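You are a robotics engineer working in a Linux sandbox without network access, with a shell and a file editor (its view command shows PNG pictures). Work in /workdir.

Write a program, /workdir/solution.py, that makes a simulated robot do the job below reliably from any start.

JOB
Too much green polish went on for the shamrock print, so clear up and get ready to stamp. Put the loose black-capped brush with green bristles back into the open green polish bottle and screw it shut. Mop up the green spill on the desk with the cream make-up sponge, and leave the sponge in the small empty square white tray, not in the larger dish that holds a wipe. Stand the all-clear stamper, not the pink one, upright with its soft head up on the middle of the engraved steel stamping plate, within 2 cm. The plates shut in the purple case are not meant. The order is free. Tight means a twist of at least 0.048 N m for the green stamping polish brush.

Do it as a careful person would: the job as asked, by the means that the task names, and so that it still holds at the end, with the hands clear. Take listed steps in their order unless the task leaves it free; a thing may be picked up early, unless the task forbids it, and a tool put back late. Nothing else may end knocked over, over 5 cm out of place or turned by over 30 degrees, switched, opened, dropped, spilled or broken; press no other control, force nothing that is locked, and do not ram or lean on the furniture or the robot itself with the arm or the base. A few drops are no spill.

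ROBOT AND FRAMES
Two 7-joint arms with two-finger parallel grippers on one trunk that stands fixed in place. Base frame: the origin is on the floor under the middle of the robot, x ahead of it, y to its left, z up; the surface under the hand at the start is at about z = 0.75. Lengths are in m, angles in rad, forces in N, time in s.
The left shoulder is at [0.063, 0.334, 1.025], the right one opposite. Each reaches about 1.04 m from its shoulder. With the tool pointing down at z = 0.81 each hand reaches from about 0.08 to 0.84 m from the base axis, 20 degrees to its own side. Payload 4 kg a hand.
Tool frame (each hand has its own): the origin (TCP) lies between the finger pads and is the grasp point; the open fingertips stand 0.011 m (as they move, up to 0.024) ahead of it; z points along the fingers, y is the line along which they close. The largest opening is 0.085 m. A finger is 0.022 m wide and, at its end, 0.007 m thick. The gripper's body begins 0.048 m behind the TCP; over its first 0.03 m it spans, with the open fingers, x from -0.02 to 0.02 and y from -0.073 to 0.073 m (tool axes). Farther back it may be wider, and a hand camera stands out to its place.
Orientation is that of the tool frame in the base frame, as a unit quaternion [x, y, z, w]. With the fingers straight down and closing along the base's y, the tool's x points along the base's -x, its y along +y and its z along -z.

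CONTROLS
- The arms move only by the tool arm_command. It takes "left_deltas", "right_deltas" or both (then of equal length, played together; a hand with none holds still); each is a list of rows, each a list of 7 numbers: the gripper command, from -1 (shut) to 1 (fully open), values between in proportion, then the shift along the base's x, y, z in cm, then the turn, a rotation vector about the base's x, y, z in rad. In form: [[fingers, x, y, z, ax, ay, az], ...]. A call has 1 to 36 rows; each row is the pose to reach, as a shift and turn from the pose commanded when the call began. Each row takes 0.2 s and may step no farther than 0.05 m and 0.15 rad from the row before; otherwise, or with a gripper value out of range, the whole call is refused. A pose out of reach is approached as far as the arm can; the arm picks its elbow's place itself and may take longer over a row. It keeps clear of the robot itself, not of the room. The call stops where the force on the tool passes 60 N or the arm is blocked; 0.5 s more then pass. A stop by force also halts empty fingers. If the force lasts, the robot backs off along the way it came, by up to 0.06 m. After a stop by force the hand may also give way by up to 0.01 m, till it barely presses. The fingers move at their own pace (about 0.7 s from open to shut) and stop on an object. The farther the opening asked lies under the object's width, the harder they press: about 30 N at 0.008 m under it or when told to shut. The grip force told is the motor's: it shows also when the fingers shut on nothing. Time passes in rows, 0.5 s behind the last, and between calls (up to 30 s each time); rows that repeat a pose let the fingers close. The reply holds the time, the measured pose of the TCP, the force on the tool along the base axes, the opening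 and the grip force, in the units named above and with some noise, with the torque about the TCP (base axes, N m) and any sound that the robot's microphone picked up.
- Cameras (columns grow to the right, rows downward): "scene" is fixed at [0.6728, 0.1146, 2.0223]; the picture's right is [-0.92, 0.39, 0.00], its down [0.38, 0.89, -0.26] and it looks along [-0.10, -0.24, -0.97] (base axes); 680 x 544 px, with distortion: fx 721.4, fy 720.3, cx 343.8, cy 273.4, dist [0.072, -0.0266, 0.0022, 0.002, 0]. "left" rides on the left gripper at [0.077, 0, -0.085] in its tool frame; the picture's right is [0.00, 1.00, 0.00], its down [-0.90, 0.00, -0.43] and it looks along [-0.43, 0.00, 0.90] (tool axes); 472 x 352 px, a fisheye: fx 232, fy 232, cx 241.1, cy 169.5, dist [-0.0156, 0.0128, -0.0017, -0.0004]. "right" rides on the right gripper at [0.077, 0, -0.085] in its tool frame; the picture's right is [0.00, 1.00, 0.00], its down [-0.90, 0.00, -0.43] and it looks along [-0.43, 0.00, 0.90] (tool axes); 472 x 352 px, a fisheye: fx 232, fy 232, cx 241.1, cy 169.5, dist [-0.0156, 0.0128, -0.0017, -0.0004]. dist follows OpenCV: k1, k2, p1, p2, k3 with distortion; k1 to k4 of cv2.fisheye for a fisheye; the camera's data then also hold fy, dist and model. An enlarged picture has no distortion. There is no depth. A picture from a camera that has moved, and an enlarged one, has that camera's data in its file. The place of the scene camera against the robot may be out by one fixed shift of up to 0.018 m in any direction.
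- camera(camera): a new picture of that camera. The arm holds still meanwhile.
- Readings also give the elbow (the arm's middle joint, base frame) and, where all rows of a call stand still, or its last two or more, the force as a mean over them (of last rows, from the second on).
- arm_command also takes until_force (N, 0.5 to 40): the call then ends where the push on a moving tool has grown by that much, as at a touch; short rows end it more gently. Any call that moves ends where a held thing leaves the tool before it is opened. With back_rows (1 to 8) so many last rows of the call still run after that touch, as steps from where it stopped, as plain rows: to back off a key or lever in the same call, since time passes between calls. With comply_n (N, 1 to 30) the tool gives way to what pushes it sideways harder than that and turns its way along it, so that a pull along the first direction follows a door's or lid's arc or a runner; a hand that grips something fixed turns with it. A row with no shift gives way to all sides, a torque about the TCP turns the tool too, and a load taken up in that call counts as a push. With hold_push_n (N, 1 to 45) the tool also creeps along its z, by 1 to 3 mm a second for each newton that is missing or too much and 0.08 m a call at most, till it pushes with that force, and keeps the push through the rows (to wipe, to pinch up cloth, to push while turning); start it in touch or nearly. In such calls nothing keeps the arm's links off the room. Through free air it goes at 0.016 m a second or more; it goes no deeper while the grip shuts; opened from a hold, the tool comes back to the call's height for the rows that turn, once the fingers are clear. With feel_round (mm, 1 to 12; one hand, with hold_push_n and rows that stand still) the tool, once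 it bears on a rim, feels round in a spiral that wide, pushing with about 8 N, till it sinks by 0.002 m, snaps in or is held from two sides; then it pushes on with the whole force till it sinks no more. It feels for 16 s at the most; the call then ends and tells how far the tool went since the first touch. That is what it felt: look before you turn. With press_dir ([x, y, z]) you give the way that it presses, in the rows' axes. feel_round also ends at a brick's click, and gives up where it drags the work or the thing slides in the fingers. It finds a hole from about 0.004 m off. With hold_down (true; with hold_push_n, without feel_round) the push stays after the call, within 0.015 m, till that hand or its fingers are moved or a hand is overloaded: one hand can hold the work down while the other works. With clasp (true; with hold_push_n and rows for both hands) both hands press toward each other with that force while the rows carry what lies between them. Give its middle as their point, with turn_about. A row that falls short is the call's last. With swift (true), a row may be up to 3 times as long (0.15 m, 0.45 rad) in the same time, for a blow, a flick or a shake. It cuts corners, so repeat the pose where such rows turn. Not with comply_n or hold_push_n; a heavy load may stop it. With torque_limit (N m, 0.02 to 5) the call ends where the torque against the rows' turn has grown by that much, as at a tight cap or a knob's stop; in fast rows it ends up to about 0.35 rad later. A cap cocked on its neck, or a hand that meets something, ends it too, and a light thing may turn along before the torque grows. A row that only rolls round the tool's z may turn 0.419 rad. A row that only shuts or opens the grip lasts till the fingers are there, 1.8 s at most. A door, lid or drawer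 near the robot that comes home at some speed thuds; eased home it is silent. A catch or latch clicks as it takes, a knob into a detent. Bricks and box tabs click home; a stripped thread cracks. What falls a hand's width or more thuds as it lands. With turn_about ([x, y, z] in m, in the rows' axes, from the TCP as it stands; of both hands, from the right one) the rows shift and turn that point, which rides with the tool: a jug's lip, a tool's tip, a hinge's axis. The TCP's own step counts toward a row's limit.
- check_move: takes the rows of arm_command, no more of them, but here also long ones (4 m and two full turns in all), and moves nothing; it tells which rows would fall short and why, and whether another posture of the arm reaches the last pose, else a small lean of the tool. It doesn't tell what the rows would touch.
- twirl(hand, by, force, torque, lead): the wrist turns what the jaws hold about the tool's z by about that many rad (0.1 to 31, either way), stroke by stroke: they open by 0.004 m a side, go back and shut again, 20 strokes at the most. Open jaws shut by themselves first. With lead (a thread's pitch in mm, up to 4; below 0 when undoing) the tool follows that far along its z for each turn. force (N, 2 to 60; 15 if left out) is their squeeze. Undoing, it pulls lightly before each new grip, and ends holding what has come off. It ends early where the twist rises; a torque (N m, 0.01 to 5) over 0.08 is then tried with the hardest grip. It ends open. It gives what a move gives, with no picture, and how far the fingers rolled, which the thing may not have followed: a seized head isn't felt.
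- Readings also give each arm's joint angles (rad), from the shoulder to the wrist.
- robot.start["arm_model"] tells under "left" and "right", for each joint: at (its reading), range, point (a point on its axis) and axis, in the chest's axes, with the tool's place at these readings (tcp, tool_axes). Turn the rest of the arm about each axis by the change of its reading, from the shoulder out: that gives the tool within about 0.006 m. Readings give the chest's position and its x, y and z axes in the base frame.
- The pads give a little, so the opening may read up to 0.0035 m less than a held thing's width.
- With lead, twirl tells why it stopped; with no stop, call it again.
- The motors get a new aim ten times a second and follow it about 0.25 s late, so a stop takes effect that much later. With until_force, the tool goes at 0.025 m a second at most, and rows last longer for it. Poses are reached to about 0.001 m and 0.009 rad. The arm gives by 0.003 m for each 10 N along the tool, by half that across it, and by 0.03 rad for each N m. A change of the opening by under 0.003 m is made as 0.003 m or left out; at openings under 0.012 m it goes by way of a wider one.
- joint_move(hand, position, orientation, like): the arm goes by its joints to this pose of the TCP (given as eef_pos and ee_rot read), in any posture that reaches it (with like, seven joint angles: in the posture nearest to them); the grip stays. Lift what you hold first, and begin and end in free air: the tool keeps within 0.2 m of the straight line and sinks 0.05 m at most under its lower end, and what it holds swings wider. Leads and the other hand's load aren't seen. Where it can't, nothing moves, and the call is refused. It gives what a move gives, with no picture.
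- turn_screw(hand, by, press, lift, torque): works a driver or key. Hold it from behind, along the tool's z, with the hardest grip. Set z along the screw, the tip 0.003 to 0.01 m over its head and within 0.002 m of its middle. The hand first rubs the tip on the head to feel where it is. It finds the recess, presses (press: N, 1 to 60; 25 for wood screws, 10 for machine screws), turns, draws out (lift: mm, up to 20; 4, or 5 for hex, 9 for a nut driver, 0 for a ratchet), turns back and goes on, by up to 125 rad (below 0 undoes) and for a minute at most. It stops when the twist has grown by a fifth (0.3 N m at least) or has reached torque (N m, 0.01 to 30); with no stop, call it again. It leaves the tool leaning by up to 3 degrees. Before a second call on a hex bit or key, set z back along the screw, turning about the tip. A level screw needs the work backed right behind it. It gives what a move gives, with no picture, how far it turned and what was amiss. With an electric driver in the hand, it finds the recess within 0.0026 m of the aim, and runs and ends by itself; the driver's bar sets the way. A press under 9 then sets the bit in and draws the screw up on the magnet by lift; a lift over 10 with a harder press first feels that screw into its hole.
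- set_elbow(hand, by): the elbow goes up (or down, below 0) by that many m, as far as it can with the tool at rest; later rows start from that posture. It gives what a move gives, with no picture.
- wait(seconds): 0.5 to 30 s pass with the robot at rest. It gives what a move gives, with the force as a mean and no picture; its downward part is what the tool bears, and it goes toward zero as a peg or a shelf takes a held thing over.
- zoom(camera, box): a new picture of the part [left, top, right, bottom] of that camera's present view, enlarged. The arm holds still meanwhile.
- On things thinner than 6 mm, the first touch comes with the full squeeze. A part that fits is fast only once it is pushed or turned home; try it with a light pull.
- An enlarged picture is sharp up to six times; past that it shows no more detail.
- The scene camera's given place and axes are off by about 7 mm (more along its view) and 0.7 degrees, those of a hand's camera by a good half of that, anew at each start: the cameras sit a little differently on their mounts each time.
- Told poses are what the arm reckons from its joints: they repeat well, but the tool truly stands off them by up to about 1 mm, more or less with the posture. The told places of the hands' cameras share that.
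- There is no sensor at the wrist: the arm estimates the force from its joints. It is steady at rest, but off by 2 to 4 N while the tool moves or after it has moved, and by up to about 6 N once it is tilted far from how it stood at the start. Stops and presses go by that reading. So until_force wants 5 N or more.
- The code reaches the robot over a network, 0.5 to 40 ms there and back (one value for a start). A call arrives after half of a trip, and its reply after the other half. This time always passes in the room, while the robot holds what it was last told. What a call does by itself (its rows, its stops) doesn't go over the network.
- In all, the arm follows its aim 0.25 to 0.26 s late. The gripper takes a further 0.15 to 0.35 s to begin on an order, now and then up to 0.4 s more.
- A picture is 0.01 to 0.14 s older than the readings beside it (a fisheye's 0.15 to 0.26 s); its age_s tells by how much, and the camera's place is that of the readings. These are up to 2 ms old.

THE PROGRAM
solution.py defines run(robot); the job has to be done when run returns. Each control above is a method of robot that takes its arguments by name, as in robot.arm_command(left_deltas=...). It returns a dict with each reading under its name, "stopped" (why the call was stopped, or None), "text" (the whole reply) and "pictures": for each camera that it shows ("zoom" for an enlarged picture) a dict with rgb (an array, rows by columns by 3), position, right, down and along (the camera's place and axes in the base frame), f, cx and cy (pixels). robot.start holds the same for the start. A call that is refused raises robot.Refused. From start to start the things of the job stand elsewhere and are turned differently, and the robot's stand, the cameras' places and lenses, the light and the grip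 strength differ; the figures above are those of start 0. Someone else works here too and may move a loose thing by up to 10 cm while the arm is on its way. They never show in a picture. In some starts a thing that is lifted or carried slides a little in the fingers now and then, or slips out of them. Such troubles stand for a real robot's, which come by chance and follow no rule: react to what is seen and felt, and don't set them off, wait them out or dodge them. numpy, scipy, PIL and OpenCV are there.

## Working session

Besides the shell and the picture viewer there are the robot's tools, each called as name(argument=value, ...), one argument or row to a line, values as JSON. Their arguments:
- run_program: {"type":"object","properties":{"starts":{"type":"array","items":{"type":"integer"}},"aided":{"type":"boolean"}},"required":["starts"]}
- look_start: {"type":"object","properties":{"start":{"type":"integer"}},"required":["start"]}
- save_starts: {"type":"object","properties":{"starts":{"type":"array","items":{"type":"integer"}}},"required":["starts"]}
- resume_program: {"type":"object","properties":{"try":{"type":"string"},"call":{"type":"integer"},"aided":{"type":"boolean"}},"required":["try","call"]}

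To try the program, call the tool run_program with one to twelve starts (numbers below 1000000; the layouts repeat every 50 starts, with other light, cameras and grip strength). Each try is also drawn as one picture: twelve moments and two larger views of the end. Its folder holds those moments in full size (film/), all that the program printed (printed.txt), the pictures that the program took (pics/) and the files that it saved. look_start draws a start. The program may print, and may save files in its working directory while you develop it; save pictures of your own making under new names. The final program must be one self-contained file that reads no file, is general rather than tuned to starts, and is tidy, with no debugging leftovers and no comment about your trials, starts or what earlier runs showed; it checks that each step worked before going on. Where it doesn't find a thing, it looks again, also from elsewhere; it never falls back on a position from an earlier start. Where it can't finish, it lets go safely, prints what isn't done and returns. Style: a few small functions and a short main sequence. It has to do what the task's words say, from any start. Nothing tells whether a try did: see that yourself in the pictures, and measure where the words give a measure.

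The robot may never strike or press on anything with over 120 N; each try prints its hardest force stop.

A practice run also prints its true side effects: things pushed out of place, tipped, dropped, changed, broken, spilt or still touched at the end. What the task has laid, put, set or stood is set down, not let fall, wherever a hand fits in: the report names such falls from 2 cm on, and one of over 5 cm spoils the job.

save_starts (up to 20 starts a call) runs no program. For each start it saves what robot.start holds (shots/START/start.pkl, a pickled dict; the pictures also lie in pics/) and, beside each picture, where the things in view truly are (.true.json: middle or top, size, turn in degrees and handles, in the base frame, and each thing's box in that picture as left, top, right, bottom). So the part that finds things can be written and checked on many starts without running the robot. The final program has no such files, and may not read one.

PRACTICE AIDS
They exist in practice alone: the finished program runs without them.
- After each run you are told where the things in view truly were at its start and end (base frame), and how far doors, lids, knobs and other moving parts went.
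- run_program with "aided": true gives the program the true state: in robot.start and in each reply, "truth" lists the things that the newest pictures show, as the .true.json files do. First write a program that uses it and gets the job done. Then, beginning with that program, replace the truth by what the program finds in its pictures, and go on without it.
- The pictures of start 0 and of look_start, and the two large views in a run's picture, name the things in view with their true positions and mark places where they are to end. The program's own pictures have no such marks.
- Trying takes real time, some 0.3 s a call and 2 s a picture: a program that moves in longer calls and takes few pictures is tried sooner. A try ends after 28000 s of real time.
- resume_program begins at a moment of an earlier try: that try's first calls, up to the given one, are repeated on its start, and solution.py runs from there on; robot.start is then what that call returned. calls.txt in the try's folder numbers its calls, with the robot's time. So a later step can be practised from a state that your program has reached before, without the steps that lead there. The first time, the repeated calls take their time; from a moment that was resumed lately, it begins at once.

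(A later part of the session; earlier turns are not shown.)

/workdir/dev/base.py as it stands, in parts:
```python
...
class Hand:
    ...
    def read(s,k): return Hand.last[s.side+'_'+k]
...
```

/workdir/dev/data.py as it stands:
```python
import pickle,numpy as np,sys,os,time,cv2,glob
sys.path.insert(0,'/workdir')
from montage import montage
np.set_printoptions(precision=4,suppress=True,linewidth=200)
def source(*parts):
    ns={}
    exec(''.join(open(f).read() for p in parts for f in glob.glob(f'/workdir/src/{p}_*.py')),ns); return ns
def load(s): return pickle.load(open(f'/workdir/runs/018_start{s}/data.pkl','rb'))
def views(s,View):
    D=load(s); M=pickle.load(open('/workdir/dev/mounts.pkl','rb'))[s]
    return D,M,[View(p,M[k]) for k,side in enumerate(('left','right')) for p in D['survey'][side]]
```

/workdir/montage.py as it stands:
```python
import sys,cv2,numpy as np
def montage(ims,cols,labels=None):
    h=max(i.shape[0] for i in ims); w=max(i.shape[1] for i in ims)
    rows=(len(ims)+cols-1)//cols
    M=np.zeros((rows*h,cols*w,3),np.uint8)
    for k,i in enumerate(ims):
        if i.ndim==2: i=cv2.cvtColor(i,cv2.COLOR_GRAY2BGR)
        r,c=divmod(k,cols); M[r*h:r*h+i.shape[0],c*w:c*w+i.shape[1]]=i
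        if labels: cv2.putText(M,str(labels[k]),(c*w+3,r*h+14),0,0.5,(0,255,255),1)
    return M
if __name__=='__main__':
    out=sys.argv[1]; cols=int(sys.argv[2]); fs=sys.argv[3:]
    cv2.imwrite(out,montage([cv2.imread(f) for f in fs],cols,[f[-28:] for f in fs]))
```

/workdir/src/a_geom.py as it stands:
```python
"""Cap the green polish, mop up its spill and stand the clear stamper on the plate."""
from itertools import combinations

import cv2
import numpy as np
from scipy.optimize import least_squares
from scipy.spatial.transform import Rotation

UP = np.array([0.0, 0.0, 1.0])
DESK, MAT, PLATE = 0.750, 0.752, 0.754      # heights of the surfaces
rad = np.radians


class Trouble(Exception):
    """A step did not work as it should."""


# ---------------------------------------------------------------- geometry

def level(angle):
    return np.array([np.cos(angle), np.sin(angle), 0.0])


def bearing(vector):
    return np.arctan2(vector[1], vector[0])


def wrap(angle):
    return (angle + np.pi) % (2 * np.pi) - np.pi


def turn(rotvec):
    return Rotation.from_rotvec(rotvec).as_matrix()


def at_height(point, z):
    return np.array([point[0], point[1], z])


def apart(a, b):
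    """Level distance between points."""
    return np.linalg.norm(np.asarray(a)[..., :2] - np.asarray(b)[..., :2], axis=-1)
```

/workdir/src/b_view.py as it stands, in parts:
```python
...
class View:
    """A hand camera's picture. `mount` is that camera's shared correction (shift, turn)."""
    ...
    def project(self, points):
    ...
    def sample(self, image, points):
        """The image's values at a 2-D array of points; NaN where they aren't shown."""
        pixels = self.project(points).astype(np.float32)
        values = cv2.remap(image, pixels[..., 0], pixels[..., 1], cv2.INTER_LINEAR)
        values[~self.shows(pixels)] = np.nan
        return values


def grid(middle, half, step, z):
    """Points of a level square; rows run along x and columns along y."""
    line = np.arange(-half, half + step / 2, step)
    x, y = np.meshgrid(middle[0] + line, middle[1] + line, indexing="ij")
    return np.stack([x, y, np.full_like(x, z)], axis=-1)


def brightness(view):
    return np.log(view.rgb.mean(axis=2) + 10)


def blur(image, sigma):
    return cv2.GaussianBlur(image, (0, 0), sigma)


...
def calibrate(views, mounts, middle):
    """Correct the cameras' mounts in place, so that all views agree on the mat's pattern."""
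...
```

View /workdir/view/a.png

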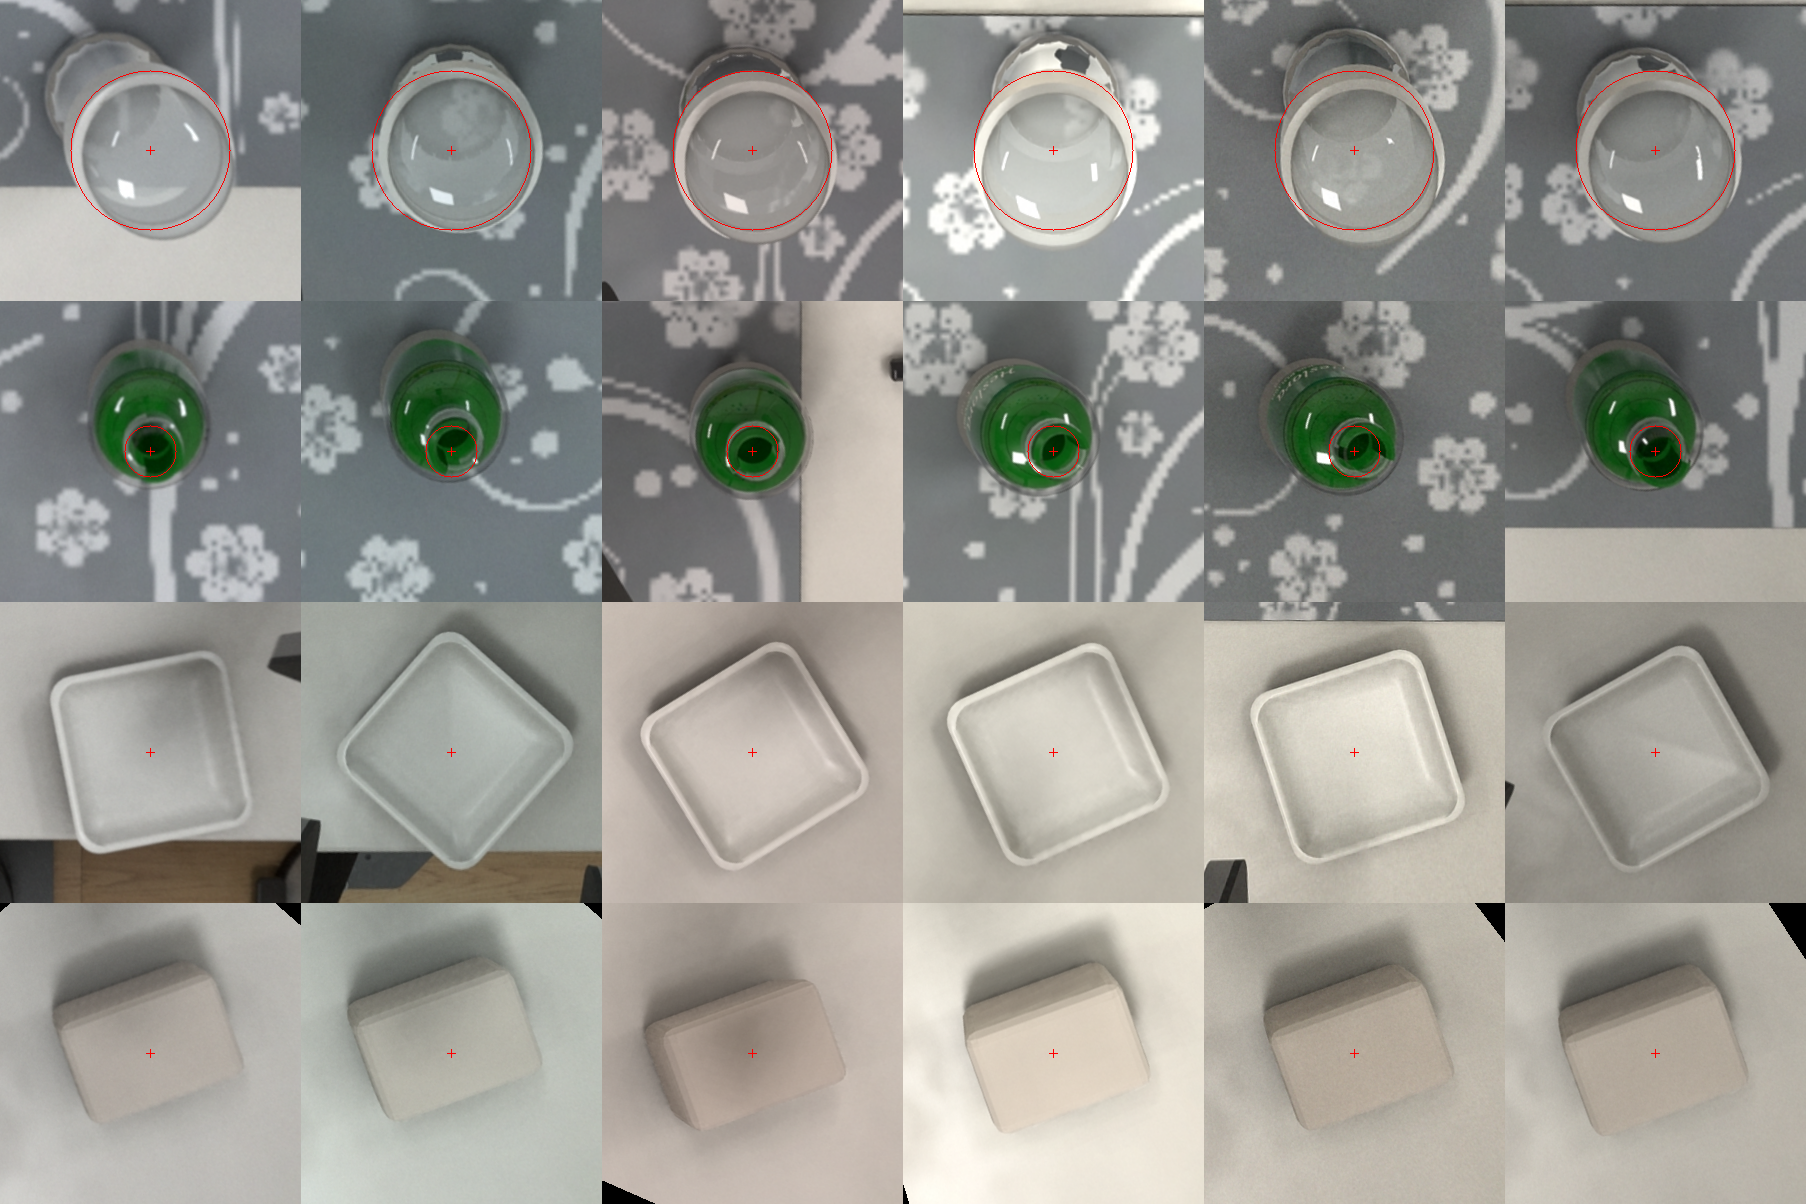

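```bash
cd /workdir/dev; cat > t4.py <<'E'
from data import *
import warnings; warnings.simplefilter('ignore')
globals().update(source('a','b'))
def pink(v):
    L=np.log(blur(v.rgb,1.0 if v.fisheye else 2)+10); d=L[...,0]-L[...,1]
    br=L.mean(2); return d-np.median(d[br>np.percentile(br,50)])
def green(v):
    r,g,b=v.rgb.transpose(2,0,1); return (g-np.maximum(r,b))/(g+15)
ims=[]
for s in (4,5,8,10,11,15):
    D,M,V=views(s,View)
    v=View(D['close']['make-up sponge']['zoom'],M[1]); ims.append(cv2.resize(np.clip(pink(v)*1500+60,0,255).astype(np.uint8),(310,310)))
for s in (4,5,8,10,11,15):
    D,M,V=views(s,View)
    P=grid([0.62,-0.08],0.37,0.0024,0.765)
    ims.append(np.nan_to_num(np.clip(np.nanmedian([v.sample(pink(v),P) for v in V],0)*1500+60,0,255)).astype(np.uint8)[::-1,::-1])
for s in (4,5,8,10,11,15):
    D,M,V=views(s,View)
    P=grid([0.62,-0.08],0.37,0.0024,0.762)
    ims.append(np.nan_to_num(np.clip(np.nanmedian([v.sample(green(v),P) for v in V],0)*400,0,255)).astype(np.uint8)[::-1,::-1])
for n in ('stamping polish bottle','green stamping polish brush'):
  for s in (4,5,8,10,11,15):
    D,M,V=views(s,View)
    v=View(D['close'][n]['zoom'],M[1]); ims.append(np.clip(green(v)*400,0,255).astype(np.uint8)[80:390,80:390])
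cv2.imwrite('../view/a.png',montage(ims,6))
E
python t4.py
```

```text
(no output)
```

View /workdir/view/a.png

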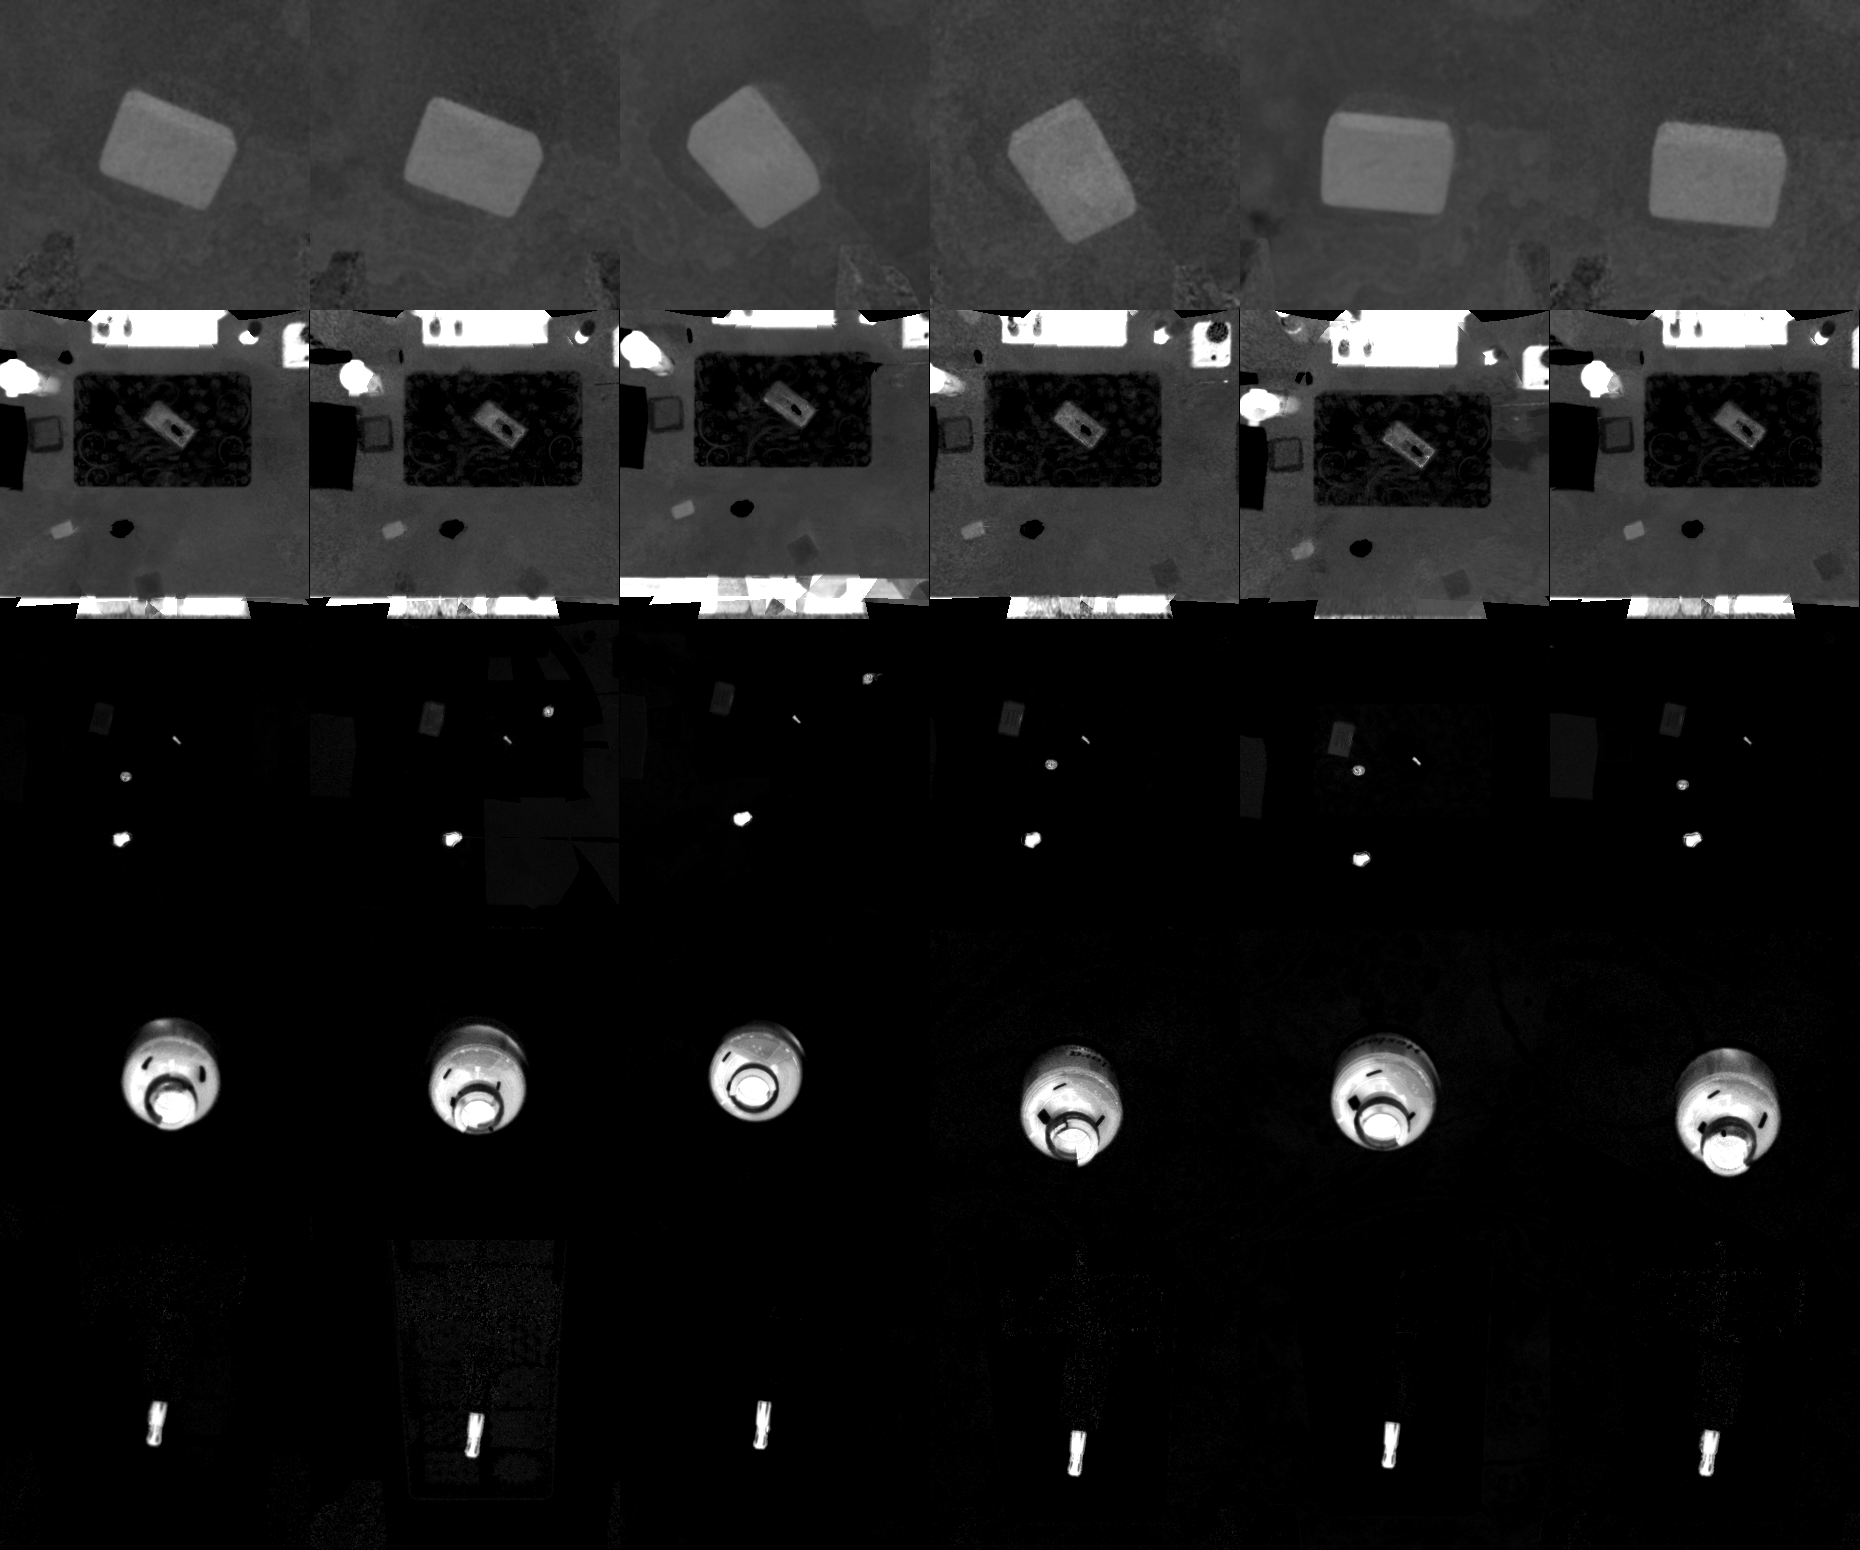

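```bash
cd /workdir; sed -i 's/^from scipy.optimize import least_squares/from scipy.optimize import least_squares, minimize/' src/a_geom.py; cat > src/c_find.py <<'E'
# ---------------------------------------------------------------- colours and shapes

def ramp(value, low, high):
    return np.clip((value - low) / (high - low), 0, 1)


def green(view):
    r, g, b = blur(view.rgb, 0.7).transpose(2, 0, 1)
    teal = 0.4 * np.maximum(b - r, 0)
    return ramp((g - np.maximum(r, b) - teal) / (g + 25), 0.06, 0.2)


def black(view):
    grey = blur(view.rgb.max(axis=2), 1.0)
    return 1 - ramp(grey / np.percentile(grey, 90), 0.18, 0.36)


def cream(view):
    """A little redder than the desk, but not pink or brown."""
    logs = np.log(blur(view.rgb, 1.0 if view.fisheye else 2.0) + 10)
    red, light = logs[..., 0] - logs[..., 1], logs[..., 1]
    red = red - np.median(red[light > np.percentile(light, 60)])
    lit = light > np.percentile(light, 90) - 0.9
    return ramp(red, 0.012, 0.03) * (1 - ramp(red, 0.09, 0.12)) * lit


def rings(start, axis, profile):
    """Points of a round thing: `profile` lists (distance along its axis, radius)."""
    side = np.cross(axis, [0.6, 0.5, 0.4])
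    side /= np.linalg.norm(side)
    angles = np.linspace(0, 2 * np.pi, 24, endpoint=False)[:, None]
    circle = np.cos(angles) * side + np.sin(angles) * np.cross(axis, side)
    return np.concatenate([start + along * axis + radius * circle for along, radius in profile])


BRUSH_LENGTH, CAP_LENGTH, CAP_RADIUS = 0.048, 0.028, 0.0076
CAP = [(0.0, 0.006), (0.002, 0.0073), (CAP_LENGTH, CAP_RADIUS)]       # from the cap's top down
STEM = [(CAP_LENGTH, 0.0019), (BRUSH_LENGTH, 0.0019)]
POLISH = [(0.004, 0.0108), (0.021, 0.011), (0.025, 0.009), (0.034, 0.0035)]     # from the bottle's foot up
SPONGE_SIZE = np.array([0.042, 0.029, 0.022])


def brush_shape(top, axis):
    return [(black, rings(top, axis, CAP)), (green, rings(top, axis, STEM))]


def lying_brush(pose):
    """pose: x and y of the cap's top, and the way that the bristles point."""
    return brush_shape(at_height(pose, PLATE + CAP_RADIUS), level(pose[2]))


def open_bottle(pose):
    return [(green, rings(at_height(pose, MAT), UP, POLISH))]


def lying_sponge(pose):
    """pose: x, y and the way of its long side."""
    corners = np.array([(x, y, z) for x in (-0.5, 0.5) for y in (-0.5, 0.5) for z in (0, 1)]) * SPONGE_SIZE
    return [(cream, at_height(pose, DESK) + corners @ turn(pose[2] * UP).T)]


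def fit(views, shape, guess, steps):
    """The pose near `guess` where the shape's parts cover their colours best, and the worst part's cover."""
    colours = [{colour: blur(colour(view), 1.5) for colour, _ in shape(guess)} for view in views]

    def cover(pose):
        found = []
        for view, maps in zip(views, colours):
            free = np.ones(view.rgb.shape[:2], np.float32)
            for colour, points in shape(pose):
                hull = cv2.convexHull(np.clip(view.project(points) * 16, -1e5, 1e5).astype(np.int32))
                part = cv2.fillConvexPoly(np.zeros(free.shape, np.uint8), hull, 255, cv2.LINE_AA, 4) * free / 255
                free -= part
                found.append((np.vdot(part, maps[colour]), part.sum() + 1))
        return np.array(found)

    pose = np.array(guess, float)
    for size in (1.0, 0.3):
        simplex = np.vstack([np.zeros(len(pose)), size * np.eye(len(pose))])
        best = minimize(lambda q: -(cover(pose + q * steps) @ [1, -0.5]).sum(), simplex[0], method="Nelder-Mead",
                        options={"initial_simplex": simplex, "xatol": 0.02, "fatol": 1})
        pose = pose + best.x * steps
    covered = cover(pose)
    return pose, (covered[:, 0] / covered[:, 1]).min()


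E
cat > dev/t5.py <<'E'
from data import *
import warnings; warnings.simplefilter('ignore')
G=source('a','b','c'); globals().update(G)
def draw(v,shape,pose,c=(0,0,255),half=110):
    im=v.rgb.astype(np.uint8)[...,::-1].copy()
    for col,p in shape(pose):
        uv=v.project(p); cv2.polylines(im,[cv2.convexHull((uv*16).astype(np.int32))],True,c,1,cv2.LINE_AA,4)
    m=np.concatenate([v.project(p) for _,p in shape(pose)]).mean(0)
    return cv2.resize(cv2.getRectSubPix(im,(2*half,2*half),tuple(m)),(310,310))
if __name__=='__main__':
  ims=[[],[],[]]
  for s in range(4,16):
    D,M,V=views(s,View); T=D['truth']; t0=time.time()
    n='stamping polish bottle'; v=View(D['close'][n]['zoom'],M[1]); c=np.array(T[n]['centre'][:2])
    p,q=fit([v],open_bottle,c+[.003,-.003],0.003); ims[0].append(draw(v,open_bottle,p))
    o=[np.round((p-c)*1000,1),round(q,2)]
    n='green stamping polish brush'; v=View(D['close'][n]['zoom'],M[1]); c=np.array(T[n]['centre'][:2])
    g=np.r_[c-0.024*level(rad(-128))[:2],rad(-128)]
    p,q=fit([v],lying_brush,g+[.002,.002,.05],np.array([.002,.002,.05])); ims[1].append(draw(v,lying_brush,p))
    o+=[np.round((p[:2]+0.024*level(p[2])[:2]-c)*1000,1),round(np.degrees(p[2]),1),round(q,2)]
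    n='make-up sponge'; v=View(D['close'][n]['zoom'],M[1]); c=np.array(T[n]['centre'][:2])
    p,q=fit([v],lying_sponge,np.r_[c+.003,rad(100)],np.array([.003,.003,.15])); ims[2].append(draw(v,lying_sponge,p,half=140))
    o+=[np.round((p[:2]-c)*1000,1),round(np.degrees(p[2]),1),round(q,2)]
    print(s,*o,round(time.time()-t0,1))
  cv2.imwrite('../view/a.png',montage(ims[0]+ims[1][:6]+ims[2][:6],6))
E
cd dev; python t5.py
```

```text
4 [-1.4 -0.8] 0.85 [1.4 0.7] -135.2 0.8 [ 0.5 -0.5] 108.7 0.93 0.8
5 [ 0.3 -1.3] 0.85 [2.6 0.7] -135.2 0.84 [1.4 0.4] 108.9 0.92 0.8
6 [-1.3 -1.7] 0.92 [ 1.3 -0.9] -135.8 0.83 [-0.4 -1.6] 108.5 0.66 0.8
7 [-1.1 -0.8] 0.85 [1.6 1.5] -135.2 0.79 [ 0.2 -0.1] 109.7 0.92 0.8
8 [-1.6 -0.8] 0.9 [0.3 1.4] -135.2 0.81 [-0.6 -0.8] 108.6 0.93 0.8
9 [-1.4 -2.3] 0.83 [ 2.8 -1.6] -135.1 0.83 [ 2.8 -0.5] 112.5 0.97 0.8
10 [-0.9 -1.2] 0.86 [1.  1.5] -135.3 0.87 [-0.4  0.5] 109.1 0.94 0.8
11 [-0.8 -2. ] 0.87 [ 0.7 -0.9] -135.7 0.81 [-2.  -1.3] 109.1 0.94 0.9
12 [-0.9 -0.3] 0.87 [1.4 0.5] -135.2 0.8 [-0.8  0.6] 109.8 0.76 0.9
13 [-0.5 -2.8] 0.89 [ 1.3 -2. ] -135.6 0.84 [-1.3 -2.1] 109.9 0.9 1.1
14 [-1.4 -2.1] 0.83 [ 1.4 -0.8] -135.6 0.84 [ 2.9 -1.3] 110.0 0.95 0.9
15 [-2.  -1.6] 0.88 [-0.2  0.4] -135.1 0.83 [-2.6 -0.4] 110.5 0.93 0.9
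```

View /workdir/view/a.png

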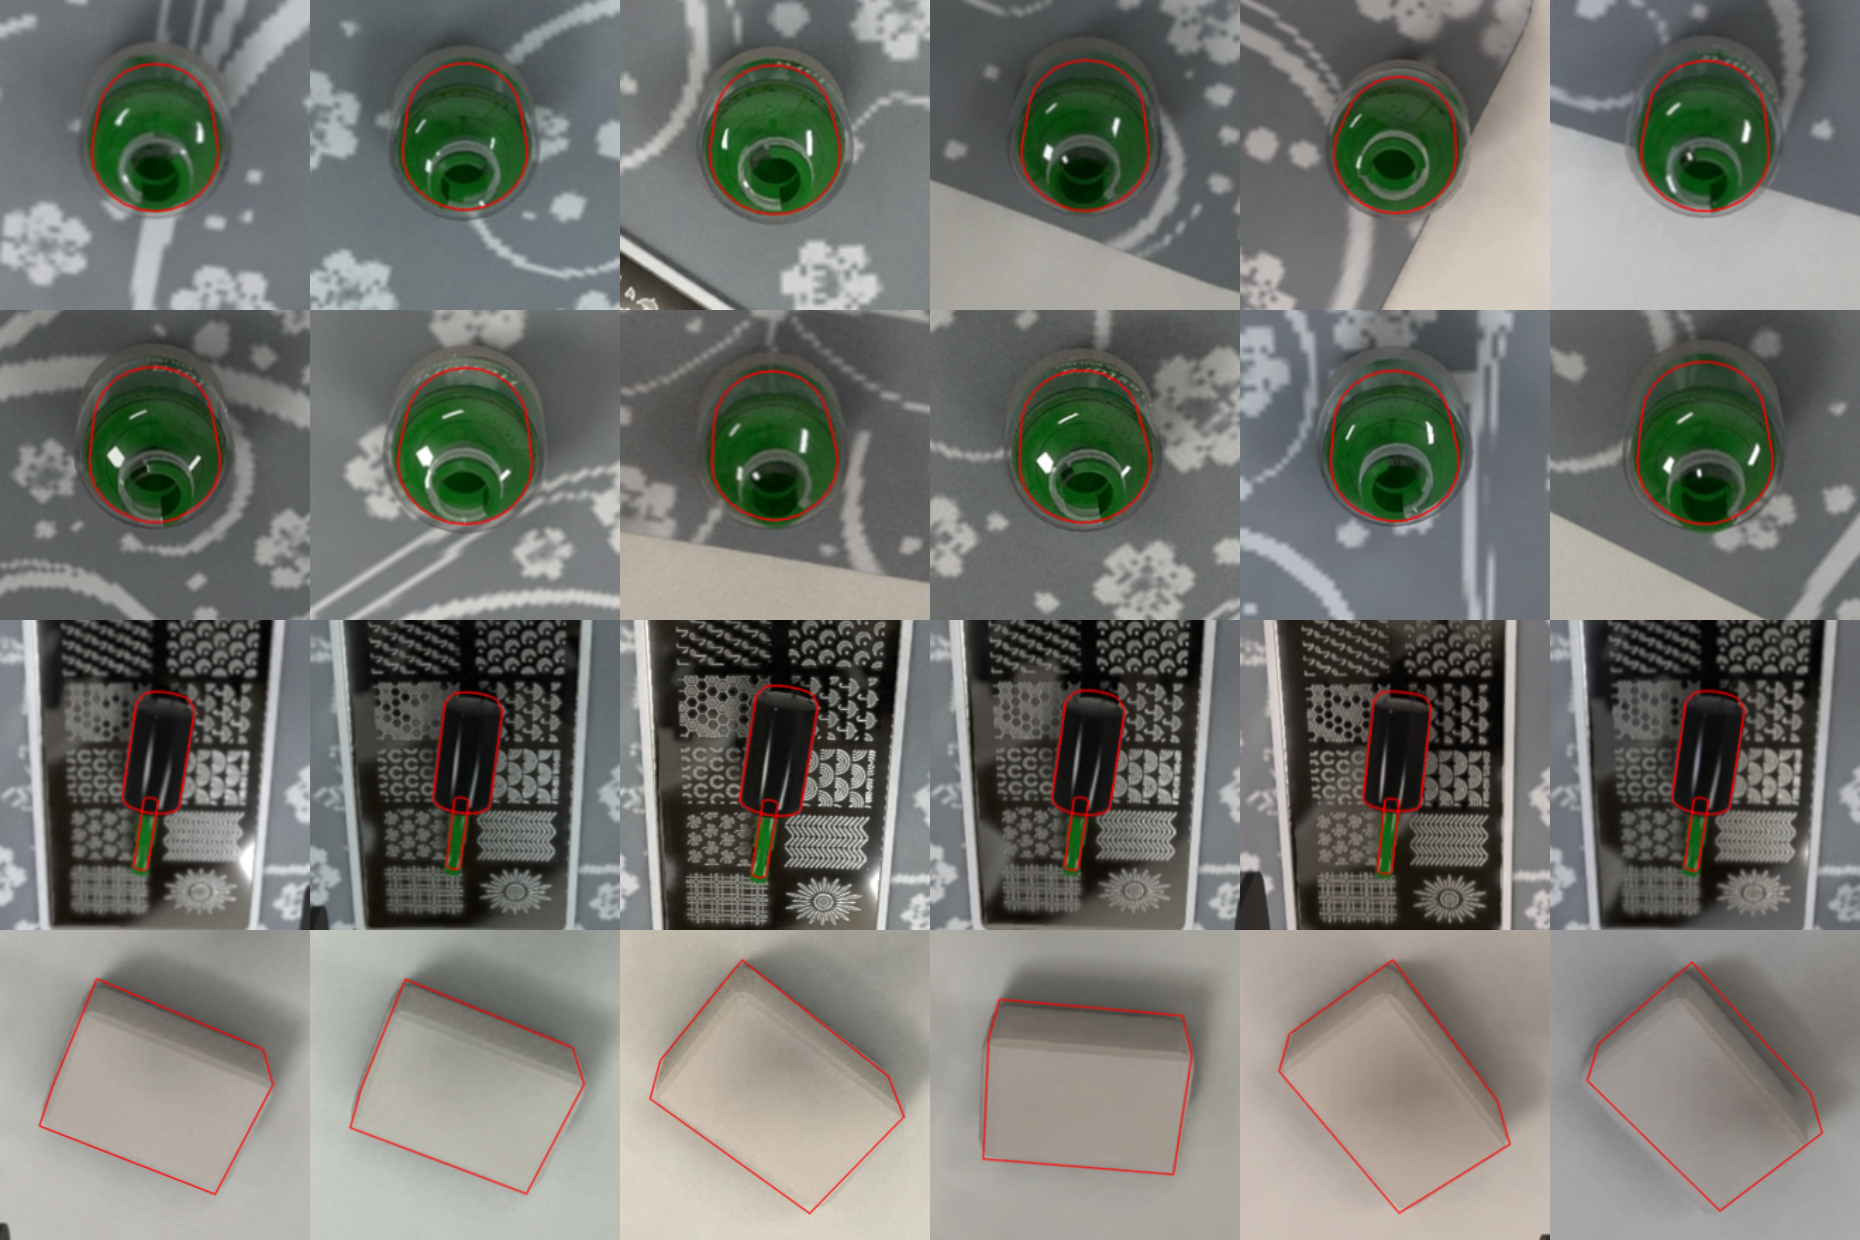

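```bash
cd /workdir/dev; cat > t6.py <<'E'
from data import *
import warnings; warnings.simplefilter('ignore')
G=source('a','b','c'); globals().update(G)
G['POLISH'][:]=[(0.004, 0.0112), (0.024, 0.0112), (0.027, 0.009), (0.034, 0.0035)]
def errs(D,M):
    T=D['truth']
    n='stamping polish bottle'; v=View(D['close'][n]['zoom'],M[1]); c=np.array(T[n]['centre'][:2])
    p,q=fit([v],open_bottle,c,0.002); o=[p-c]
    n='green stamping polish brush'; v=View(D['close'][n]['zoom'],M[1]); c=np.array(T[n]['centre'][:2])
    p,q=fit([v],lying_brush,np.r_[c-0.024*level(rad(-135))[:2],rad(-135)],np.array([.002,.002,.05])); o+=[p[:2]+0.024*level(p[2])[:2]-c]
    n='make-up sponge'; v=View(D['close'][n]['zoom'],M[1]); c=np.array(T[n]['centre'][:2])
    p,q=fit([v],lying_sponge,np.r_[c,rad(110)],np.array([.003,.003,.15])); o+=[p[:2]-c]
    return np.concatenate(o)*1000
A=[];out={}
for s in range(4,16):
    D,M,V=views(s,View); e0=errs(D,M); m0=M[1].copy()
    C=[View(D['close'][n]['full'],M[1]) for n in ('stamping polish bottle','green stamping polish brush','nail stamper')]
    r=calibrate(V+C,M,[0.68,-0.1]); e1=errs(D,M); m1=M[1].copy(); out[s]=M.copy()
    r2=calibrate(V[6:]+C,M,[0.68,-0.1]); e2=errs(D,M)
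    print(s,np.round(e0,1),np.round(e1,1),np.round(e2,1),'\n   ',np.round(m0*1e3,1),np.round(m1*1e3,1),np.round(M[1]*1e3,1),round(r[0]*1e3,2),round(r2[0]*1e3,2))
    A.append([e0,e1,e2])
print(np.mean(A,0),np.std(A,0))
pickle.dump(out,open('mounts.pkl','wb'))
E
python t6.py
```

```text
4 [-0.1 -0.6  1.3  0.6  0.6 -0.5] [ 0.2 -0.1  1.3  1.2  0.5  0.1] [ 0.  -0.3  1.2  1.   0.5 -0.2] 
    [-1.9  4.2 -5.8 -0.6 -3.1 -0.1] [-2.8  3.3 -6.4 -3.6 -0.7  0.1] [-2.7  3.5 -5.8 -3.1 -0.2 -1.3] 0.48 0.46
5 [ 1.4 -0.8  2.5  0.6  1.4  0.4] [ 0.9 -0.8  2.2  0.4  0.9  0.1] [ 0.3 -0.8  1.8 -0.1  0.1 -0.4] 
    [-0.6 -1.5 -7.4 -8.3 -1.9 -4.9] [-0.5 -0.3 -5.9 -4.4 -3.2 -3.8] [-0.4  1.7 -4.2  2.9 -3.9 -3.6] 0.4 0.34
6 [-0.2 -1.6  1.3 -0.9 -0.5 -1.7] [ 0.  -1.8  1.5 -0.9 -0.2 -1.6] [ 0.1 -1.6  1.3 -0.5 -0.3 -1.3] 
    [ -1.6   2.3   5.7   9.9  -7.  -10. ] [ -1.2   2.1   6.4   9.8  -8.2 -11.6] [ -1.7   1.7   6.2   8.4  -6.7 -13.3] 0.35 0.34
7 [ 0.4 -0.3  1.6  1.5  0.2 -0.1] [ 0.2 -0.3  1.4  1.4 -0.  -0.1] [ 0.3 -0.1  1.4  1.6  0.1  0.2] 
    [  3.   -2.9  -3.6  -2.7   3.3 -10.5] [  2.8  -2.6  -3.5  -1.6   3.7 -10.5] [ 2.7 -2.9 -4.1 -2.1  4.  -8.9] 0.27 0.31
8 [-0.5 -0.7  0.3  1.4 -0.6 -0.9] [-0.2 -1.1  0.8  1.2 -0.  -0.9] [-0.3 -0.9  0.6  1.3 -0.3 -0.7] 
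    [ 4.5  1.1 -0.3 -5.1  8.5  1.6] [ 5.1  0.9 -0.4 -5.3  8.  -1.6] [ 4.6  0.9 -0.6 -5.1  9.3 -2. ] 0.38 0.36
9 [ 0.2 -1.8  2.7 -1.7  2.6 -0.6] [ 0.4 -0.9  2.4 -0.8  2.1  0.2] [ 0.5 -0.8  2.5 -0.6  2.2  0.3] 
    [-1.9 -0.2 -3.9  6.9 -0.8 -3.9] [-3.4 -1.4 -4.   3.   2.5 -2.1] [-3.5 -1.7 -3.6  1.8  2.9 -0.4] 0.38 0.43
10 [-0.1 -0.3  1.1  1.5 -0.5  0.5] [ 0.3 -0.6  1.6  1.1  0.1  0.4] [ 0.3 -0.7  1.6  1.1  0.1  0.3] 
    [ 2.4 -2.5  1.   9.6  3.6  6.2] [ 3.6 -2.8  2.7  8.1 -0.1  5.1] [ 3.7 -3.1  2.7  6.8 -0.1  4.8] 0.44 0.32
11 [ 0.2 -0.9  0.7 -0.9 -1.8 -1.4] [ 0.8  0.8  1.3  0.8 -0.6 -0.2] [ 0.2  0.6  0.7  0.5 -1.3 -0.2] 
    [ 4.8  1.6  4.2  7.9 -4.3  3.1] [ 3.7 -1.5  3.2 -0.6 -1.3  0.9] [ 2.9 -0.6  4.4  1.8  1.7 -0.5] 0.61 0.5
12 [-0.2  0.   1.4  0.4 -0.8  0.7] [-0.   0.1  1.5  0.5 -0.5  0.7] [ 0.5  0.   1.9  0.9 -0.2  0.7] 
    [ -1.7   3.3  -4.5 -13.6  -0.5  -5.3] [ -1.5   3.   -4.1 -14.3  -1.3  -4.7] [ -0.9   2.1  -4.  -16.7  -4.   -4. ] 0.36 0.4
13 [ 0.3 -1.6  1.3 -2.  -1.3 -2. ] [ 0.5 -0.7  1.4 -1.  -0.9 -1.3] [ 0.4 -0.7  1.3 -1.1 -1.  -1.3] 
    [-2.6  2.   2.7 -3.7 -0.1  6.2] [ -3.3  -0.2   2.8 -10.7   1.3   7.2] [-3.3  0.3  3.7 -9.5  0.8  6.6] 0.37 0.32
14 [ 0.3 -2.   1.5 -0.8  2.9 -1.3] [ 0.3 -1.9  1.4 -0.8  2.9 -1.3] [ 0.2 -1.7  1.1 -0.8  2.7 -1.4] 
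    [ 1.4 -0.6 -4.3  0.2  5.5  1.9] [ 1.4 -0.6 -3.8  0.6  5.2  1.6] [ 1.3  0.2 -2.6  3.7  4.6 -0.7] 0.4 0.42
15 [-1.2 -1.1 -0.1  0.5 -2.6 -0.4] [-1.  -1.   0.1  0.9 -2.3 -0.2] [-0.9 -0.9  0.1  0.8 -2.2 -0.3] 
    [-4.  -2.8  8.7  6.2 -0.4  1.8] [-4.  -3.8  8.7  2.8 -0.7  2.1] [-3.8 -3.7  8.7  3.1 -1.1  1.8] 0.3 0.27
[[ 0.0491 -0.9733  1.2973  0.0308 -0.0345 -0.609 ]
 [ 0.2146 -0.6829  1.4006  0.348   0.1546 -0.3306]
 [ 0.1443 -0.6392  1.2894  0.3372  0.015  -0.3555]] [[0.5908 0.6238 0.7561 1.1753 1.5939 0.8352]
 [0.4725 0.7284 0.5809 0.8906 1.3013 0.6952]
 [0.3727 0.6093 0.6149 0.8809 1.3011 0.674 ]]
```

```bash
cd /workdir; python - <<'E'
import re
s=open('src/c_find.py').read()
s=s.replace("POLISH = [(0.004, 0.0108), (0.021, 0.011), (0.025, 0.009), (0.034, 0.0035)]","POLISH = [(0.004, 0.0112), (0.024, 0.0112), (0.027, 0.009), (0.034, 0.0035)]")
open('src/c_find.py','w').write(s)
E
cat > src/d_rim.py <<'E'
def merged(views, colour, points):
    """The views' median of a colour at these points."""
    layers = np.ma.masked_invalid([view.sample(colour(view), points) for view in views])
    return np.ma.median(layers, axis=0).filled(0).astype(np.float32)


def rims(views, near, half, step, z, size, corner, angles):
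    """Poses of pale rims at height z that run round a rounded rectangle, the likeliest first, with their scores."""
    points = grid(near, half, step, z)
    disc = cv2.getStructuringElement(cv2.MORPH_ELLIPSE, (2 * round(0.004 / step) + 1,) * 2)
    ridges = []
    for view in views:
        top = view.sample(blur(brightness(view), 0.5 if view.fisheye else 1.5), points)
        ridge = ramp(cv2.morphologyEx(np.nan_to_num(top), cv2.MORPH_TOPHAT, disc), 0.01, 0.1)
        ridges.append(np.ma.masked_array(ridge, cv2.dilate(np.isnan(top).astype(np.uint8), disc)))
    ridge = np.ma.mean(np.ma.stack(ridges), axis=0).filled(0).astype(np.float32)
    local = grid([0, 0], step * round((np.hypot(*size) / 2 + 0.005) / step), step, 0)
    scores = []
    for angle in angles:
        over = np.abs(local @ turn(angle * UP))[..., :2] - (np.array(size) / 2 - corner)
        off = np.linalg.norm(np.maximum(over, 0), axis=-1) + np.minimum(over.max(axis=-1), 0) - corner
        on, beside = np.exp(-(off / 0.0012) ** 2), np.exp(-((np.abs(off) - 0.004) / 0.0012) ** 2)
        scores.append(cv2.filter2D(ridge, -1, on / on.sum() - beside / beside.sum(), borderType=cv2.BORDER_CONSTANT))
    best = np.max(scores, axis=0)
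    peaks = np.argwhere((best == cv2.dilate(best, np.ones((round(0.04 / step),) * 2))) & (best > 0.05))
    found = [(np.r_[points[i, j, :2], angles[np.argmax([s[i, j] for s in scores])]], best[i, j]) for i, j in peaks]
    return sorted(found, key=lambda each: -each[1])


E
cat > dev/t7.py <<'E'
from data import *
import warnings; warnings.simplefilter('ignore')
G=source('a','b','c','d'); globals().update(G)
K={'nail stamper':(0.7955,(0.029,0.029),0.0145,[0.]),'bead tray':(0.761,(0.0575,0.0575),0.006,rad(np.arange(0,90,5))),'spring stamping plate':(0.754,(0.128,0.068),0.005,rad(np.arange(0,180,3)))}
for n,k in K.items():
  print(n)
  for s in range(4,16):
    D,M,V=views(s,View); c=np.array(D['truth'][n]['centre'][:2]); t=time.time()
    f=rims(V,[0.6,-0.1],0.4,0.0012,*k); t=time.time()-t
    v=View(D['close'][n if 'plate' not in n else 'green stamping polish brush']['zoom'],M[1])
    g=rims([v],c,0.08,0.0005,*k)
    print(s,' | '.join(f"{np.round((p[:2]-c)*1000).astype(int)} {q:.2f}" for p,q in f[:3]),'   CLOSE',' | '.join(f"{np.round((p[:2]-c)*1000,1)} {np.degrees(p[2]):.0f} {q:.2f}" for p,q in g[:2]),D['truth'][n]['yaw']%90,round(t,1))
E
cd dev; python t7.py
```

```text
nail stamper
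4 [ 78 162] 0.31 | [ 71 189] 0.26 | [ 84 286] 0.25    CLOSE [14.5 38. ] 0 0.43 | [1.5 1. ] 0 0.38 80.0 1.4
5 [-159 -232] 0.35 | [-231 -217] 0.34 | [-133 -248] 0.27    CLOSE [17.  42.5] 0 0.32 | [-38.    3.5] 0 0.28 58.0 1.2
6 [ 16 -42] 0.29 | [ -2 301] 0.28 | [ -4 391] 0.26    CLOSE [1.5 0. ] 0 0.44 | [-23.5  23. ] 0 0.39 24.0 1.2
7 [ 45 237] 0.37 | [ 45 264] 0.32 | [ 21 255] 0.31    CLOSE [2.  1.5] 0 0.53 | [-10. -45.] 0 0.26 89.0 1.3
8 [-52 184] 0.26 | [110 184] 0.26 | [ 209 -428] 0.24    CLOSE [32.  14.5] 0 0.32 | [  5.5 -27. ] 0 0.28 67.0 1.0
9 [-62 258] 0.37 | [-86 276] 0.34 | [-63 286] 0.30    CLOSE [ 2. -2.] 0 0.38 | [46.5 30.5] 0 0.32 9.0 0.8
10 [-118  284] 0.30 | [-119  311] 0.30 | [-142  301] 0.29    CLOSE [1.  0.5] 0 0.53 | [  7.5 -28. ] 0 0.32 60.0 0.8
11 [-513  152] 0.26 | [138 358] 0.26 | [-157  359] 0.26    CLOSE [1.  0.5] 0 0.29 | [-35.5  37.5] 0 0.28 69.0 1.0
12 [137 159] 0.29 | [-361 -279] 0.26 | [ -87 -273] 0.24    CLOSE [1.5 0.5] 0 0.38 | [ 5.5 38.5] 0 0.31 36.0 0.8
13 [-89 349] 0.27 | [175 -42] 0.25 | [-77 448] 0.24    CLOSE [1.5 0. ] 0 0.40 | [-25.5 -18. ] 0 0.31 37.0 0.8
14 [ 27 332] 0.32 | [ 0 -1] 0.28 | [285 -33] 0.25    CLOSE [-34.5  10.5] 0 0.40 | [-1.  35.5] 0 0.39 1.0 0.8
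15 [-165  -56] 0.37 | [-237  -43] 0.27 | [-140  -74] 0.27    CLOSE [0. 0.] 0 0.29 | [-35.5  35. ] 0 0.29 11.0 0.8
bead tray
4 [356 254] 0.26 | [345 140] 0.22 | [ 332 -195] 0.21    CLOSE [0. 0.] 10 0.79 | [  7. -57.] 10 0.22 11.0 1.3
5 [349 366] 0.26 | [325 -70] 0.24 | [0 0] 0.23    CLOSE [ 0. -1.] 50 0.78 | [-47.5  31.5] 50 0.23 48.0 1.2
6 [352 480] 0.33 | [-1 -1] 0.29 | [621 300] 0.26    CLOSE [ 0. -2.] 30 0.74 | [-46.5 -35.5] 30 0.22 31.0 1.2
7 [1 1] 0.34 | [316 620] 0.33 | [296 511] 0.28    CLOSE [-0.5  0.5] 10 0.63 | [55.5 11.5] 10 0.18 12.0 1.2
8 [-1  1] 0.31 | [316 331] 0.23 | [586 134] 0.20    CLOSE [-1. -1.] 30 0.82 | [-50.  -42.5] 0 0.22 31.0 1.2
9 [ 1 -3] 0.43 | [163 512] 0.34 | [144 403] 0.25    CLOSE [-0.5 -1. ] 80 0.83 | [-56.5  10.5] 80 0.23 81.0 1.7
10 [323 506] 0.37 | [0 0] 0.27 | [311 393] 0.26    CLOSE [-0.5 -0.5] 25 0.70 | [-24.5  51. ] 25 0.21 23.0 1.4
11 [302 406] 0.33 | [325 419] 0.28 | [-2  3] 0.28    CLOSE [0. 0.] 25 0.85 | [-51.5 -25.5] 25 0.21 25.0 1.5
12 [277 391] 0.30 | [267 277] 0.21 | [342 215] 0.20    CLOSE [0.  0.5] 25 0.75 | [-24.  52.] 25 0.22 28.0 1.5
13 [0 0] 0.40 | [171 385] 0.27 | [429 204] 0.22    CLOSE [-1.  -0.5] 20 0.75 | [56.  10.5] 20 0.24 18.0 1.4
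14 [ 0 -1] 0.42 | [163 544] 0.32 | [442 383] 0.24    CLOSE [-1.  -0.5] 40 0.77 | [-38.5  42.5] 40 0.21 41.0 1.2
15 [-1  0] 0.36 | [303 501] 0.29 | [270  65] 0.23    CLOSE [-2.  0.] 30 0.69 | [-52. -28.] 30 0.20 30.0 1.1
spring stamping plate
4 [-50  44] 0.27 | [ 66 -18] 0.26 | [  9 -40] 0.24    CLOSE [3.5 0.5] 51 0.29 | [-43.  -1.] 141 0.27 52.0 4.2
5 [-50  43] 0.26 | [-33 -93] 0.23 | [4 1] 0.22    CLOSE [-41.5  -2. ] 141 0.28 | [43.5  2. ] 141 0.26 52.0 3.9
6 [-50  42] 0.29 | [ -3 297] 0.28 | [4 0] 0.26    CLOSE [ 4. -1.] 51 0.29 | [-42.5  -2.5] 141 0.28 52.0 4.0
7 [-58  34] 0.28 | [ 66 -18] 0.27 | [238 112] 0.26    CLOSE [-42.   0.] 141 0.29 | [42.5  2.5] 141 0.27 52.0 3.8
8 [3 1] 0.29 | [-52  42] 0.28 | [-62 -73] 0.23    CLOSE [41.5  1.5] 141 0.29 | [-43.   -0.5] 141 0.26 52.0 3.8
9 [ 68 -19] 0.27 | [ -56 -398] 0.26 | [-50  42] 0.26    CLOSE [ 1.5 -0.5] 48 0.35 | [-41.5  -3.5] 141 0.29 52.0 3.8
10 [ -4 299] 0.31 | [-51  42] 0.29 | [ 66 -19] 0.24    CLOSE [-42.   -0.5] 141 0.28 | [3.5 0. ] 51 0.28 52.0 5.3
11 [269 383] 0.30 | [ -4 300] 0.28 | [-58  35] 0.26    CLOSE [41.5  1. ] 141 0.28 | [-42.5  -1.5] 141 0.27 52.0 4.5
12 [252 383] 0.30 | [-58  35] 0.28 | [ 67 -18] 0.28    CLOSE [3.5 0. ] 51 0.30 | [-42.5  -1. ] 141 0.27 52.0 4.8
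13 [-50  42] 0.27 | [ 209 -348] 0.26 | [ 68 -19] 0.24    CLOSE [ 3.5 -1.5] 51 0.30 | [-42.5  -3. ] 141 0.28 52.0 4.9
14 [-57  33] 0.27 | [-79 -58] 0.25 | [-33  63] 0.25    CLOSE [-7.  6.] 51 0.31 | [-42.5  -3. ] 141 0.27 52.0 5.8
15 [ 66 -19] 0.26 | [-51  43] 0.26 | [238 -68] 0.26    CLOSE [-44.  -1.] 141 0.27 | [  7. -42.] 141 0.26 52.0 6.0
```

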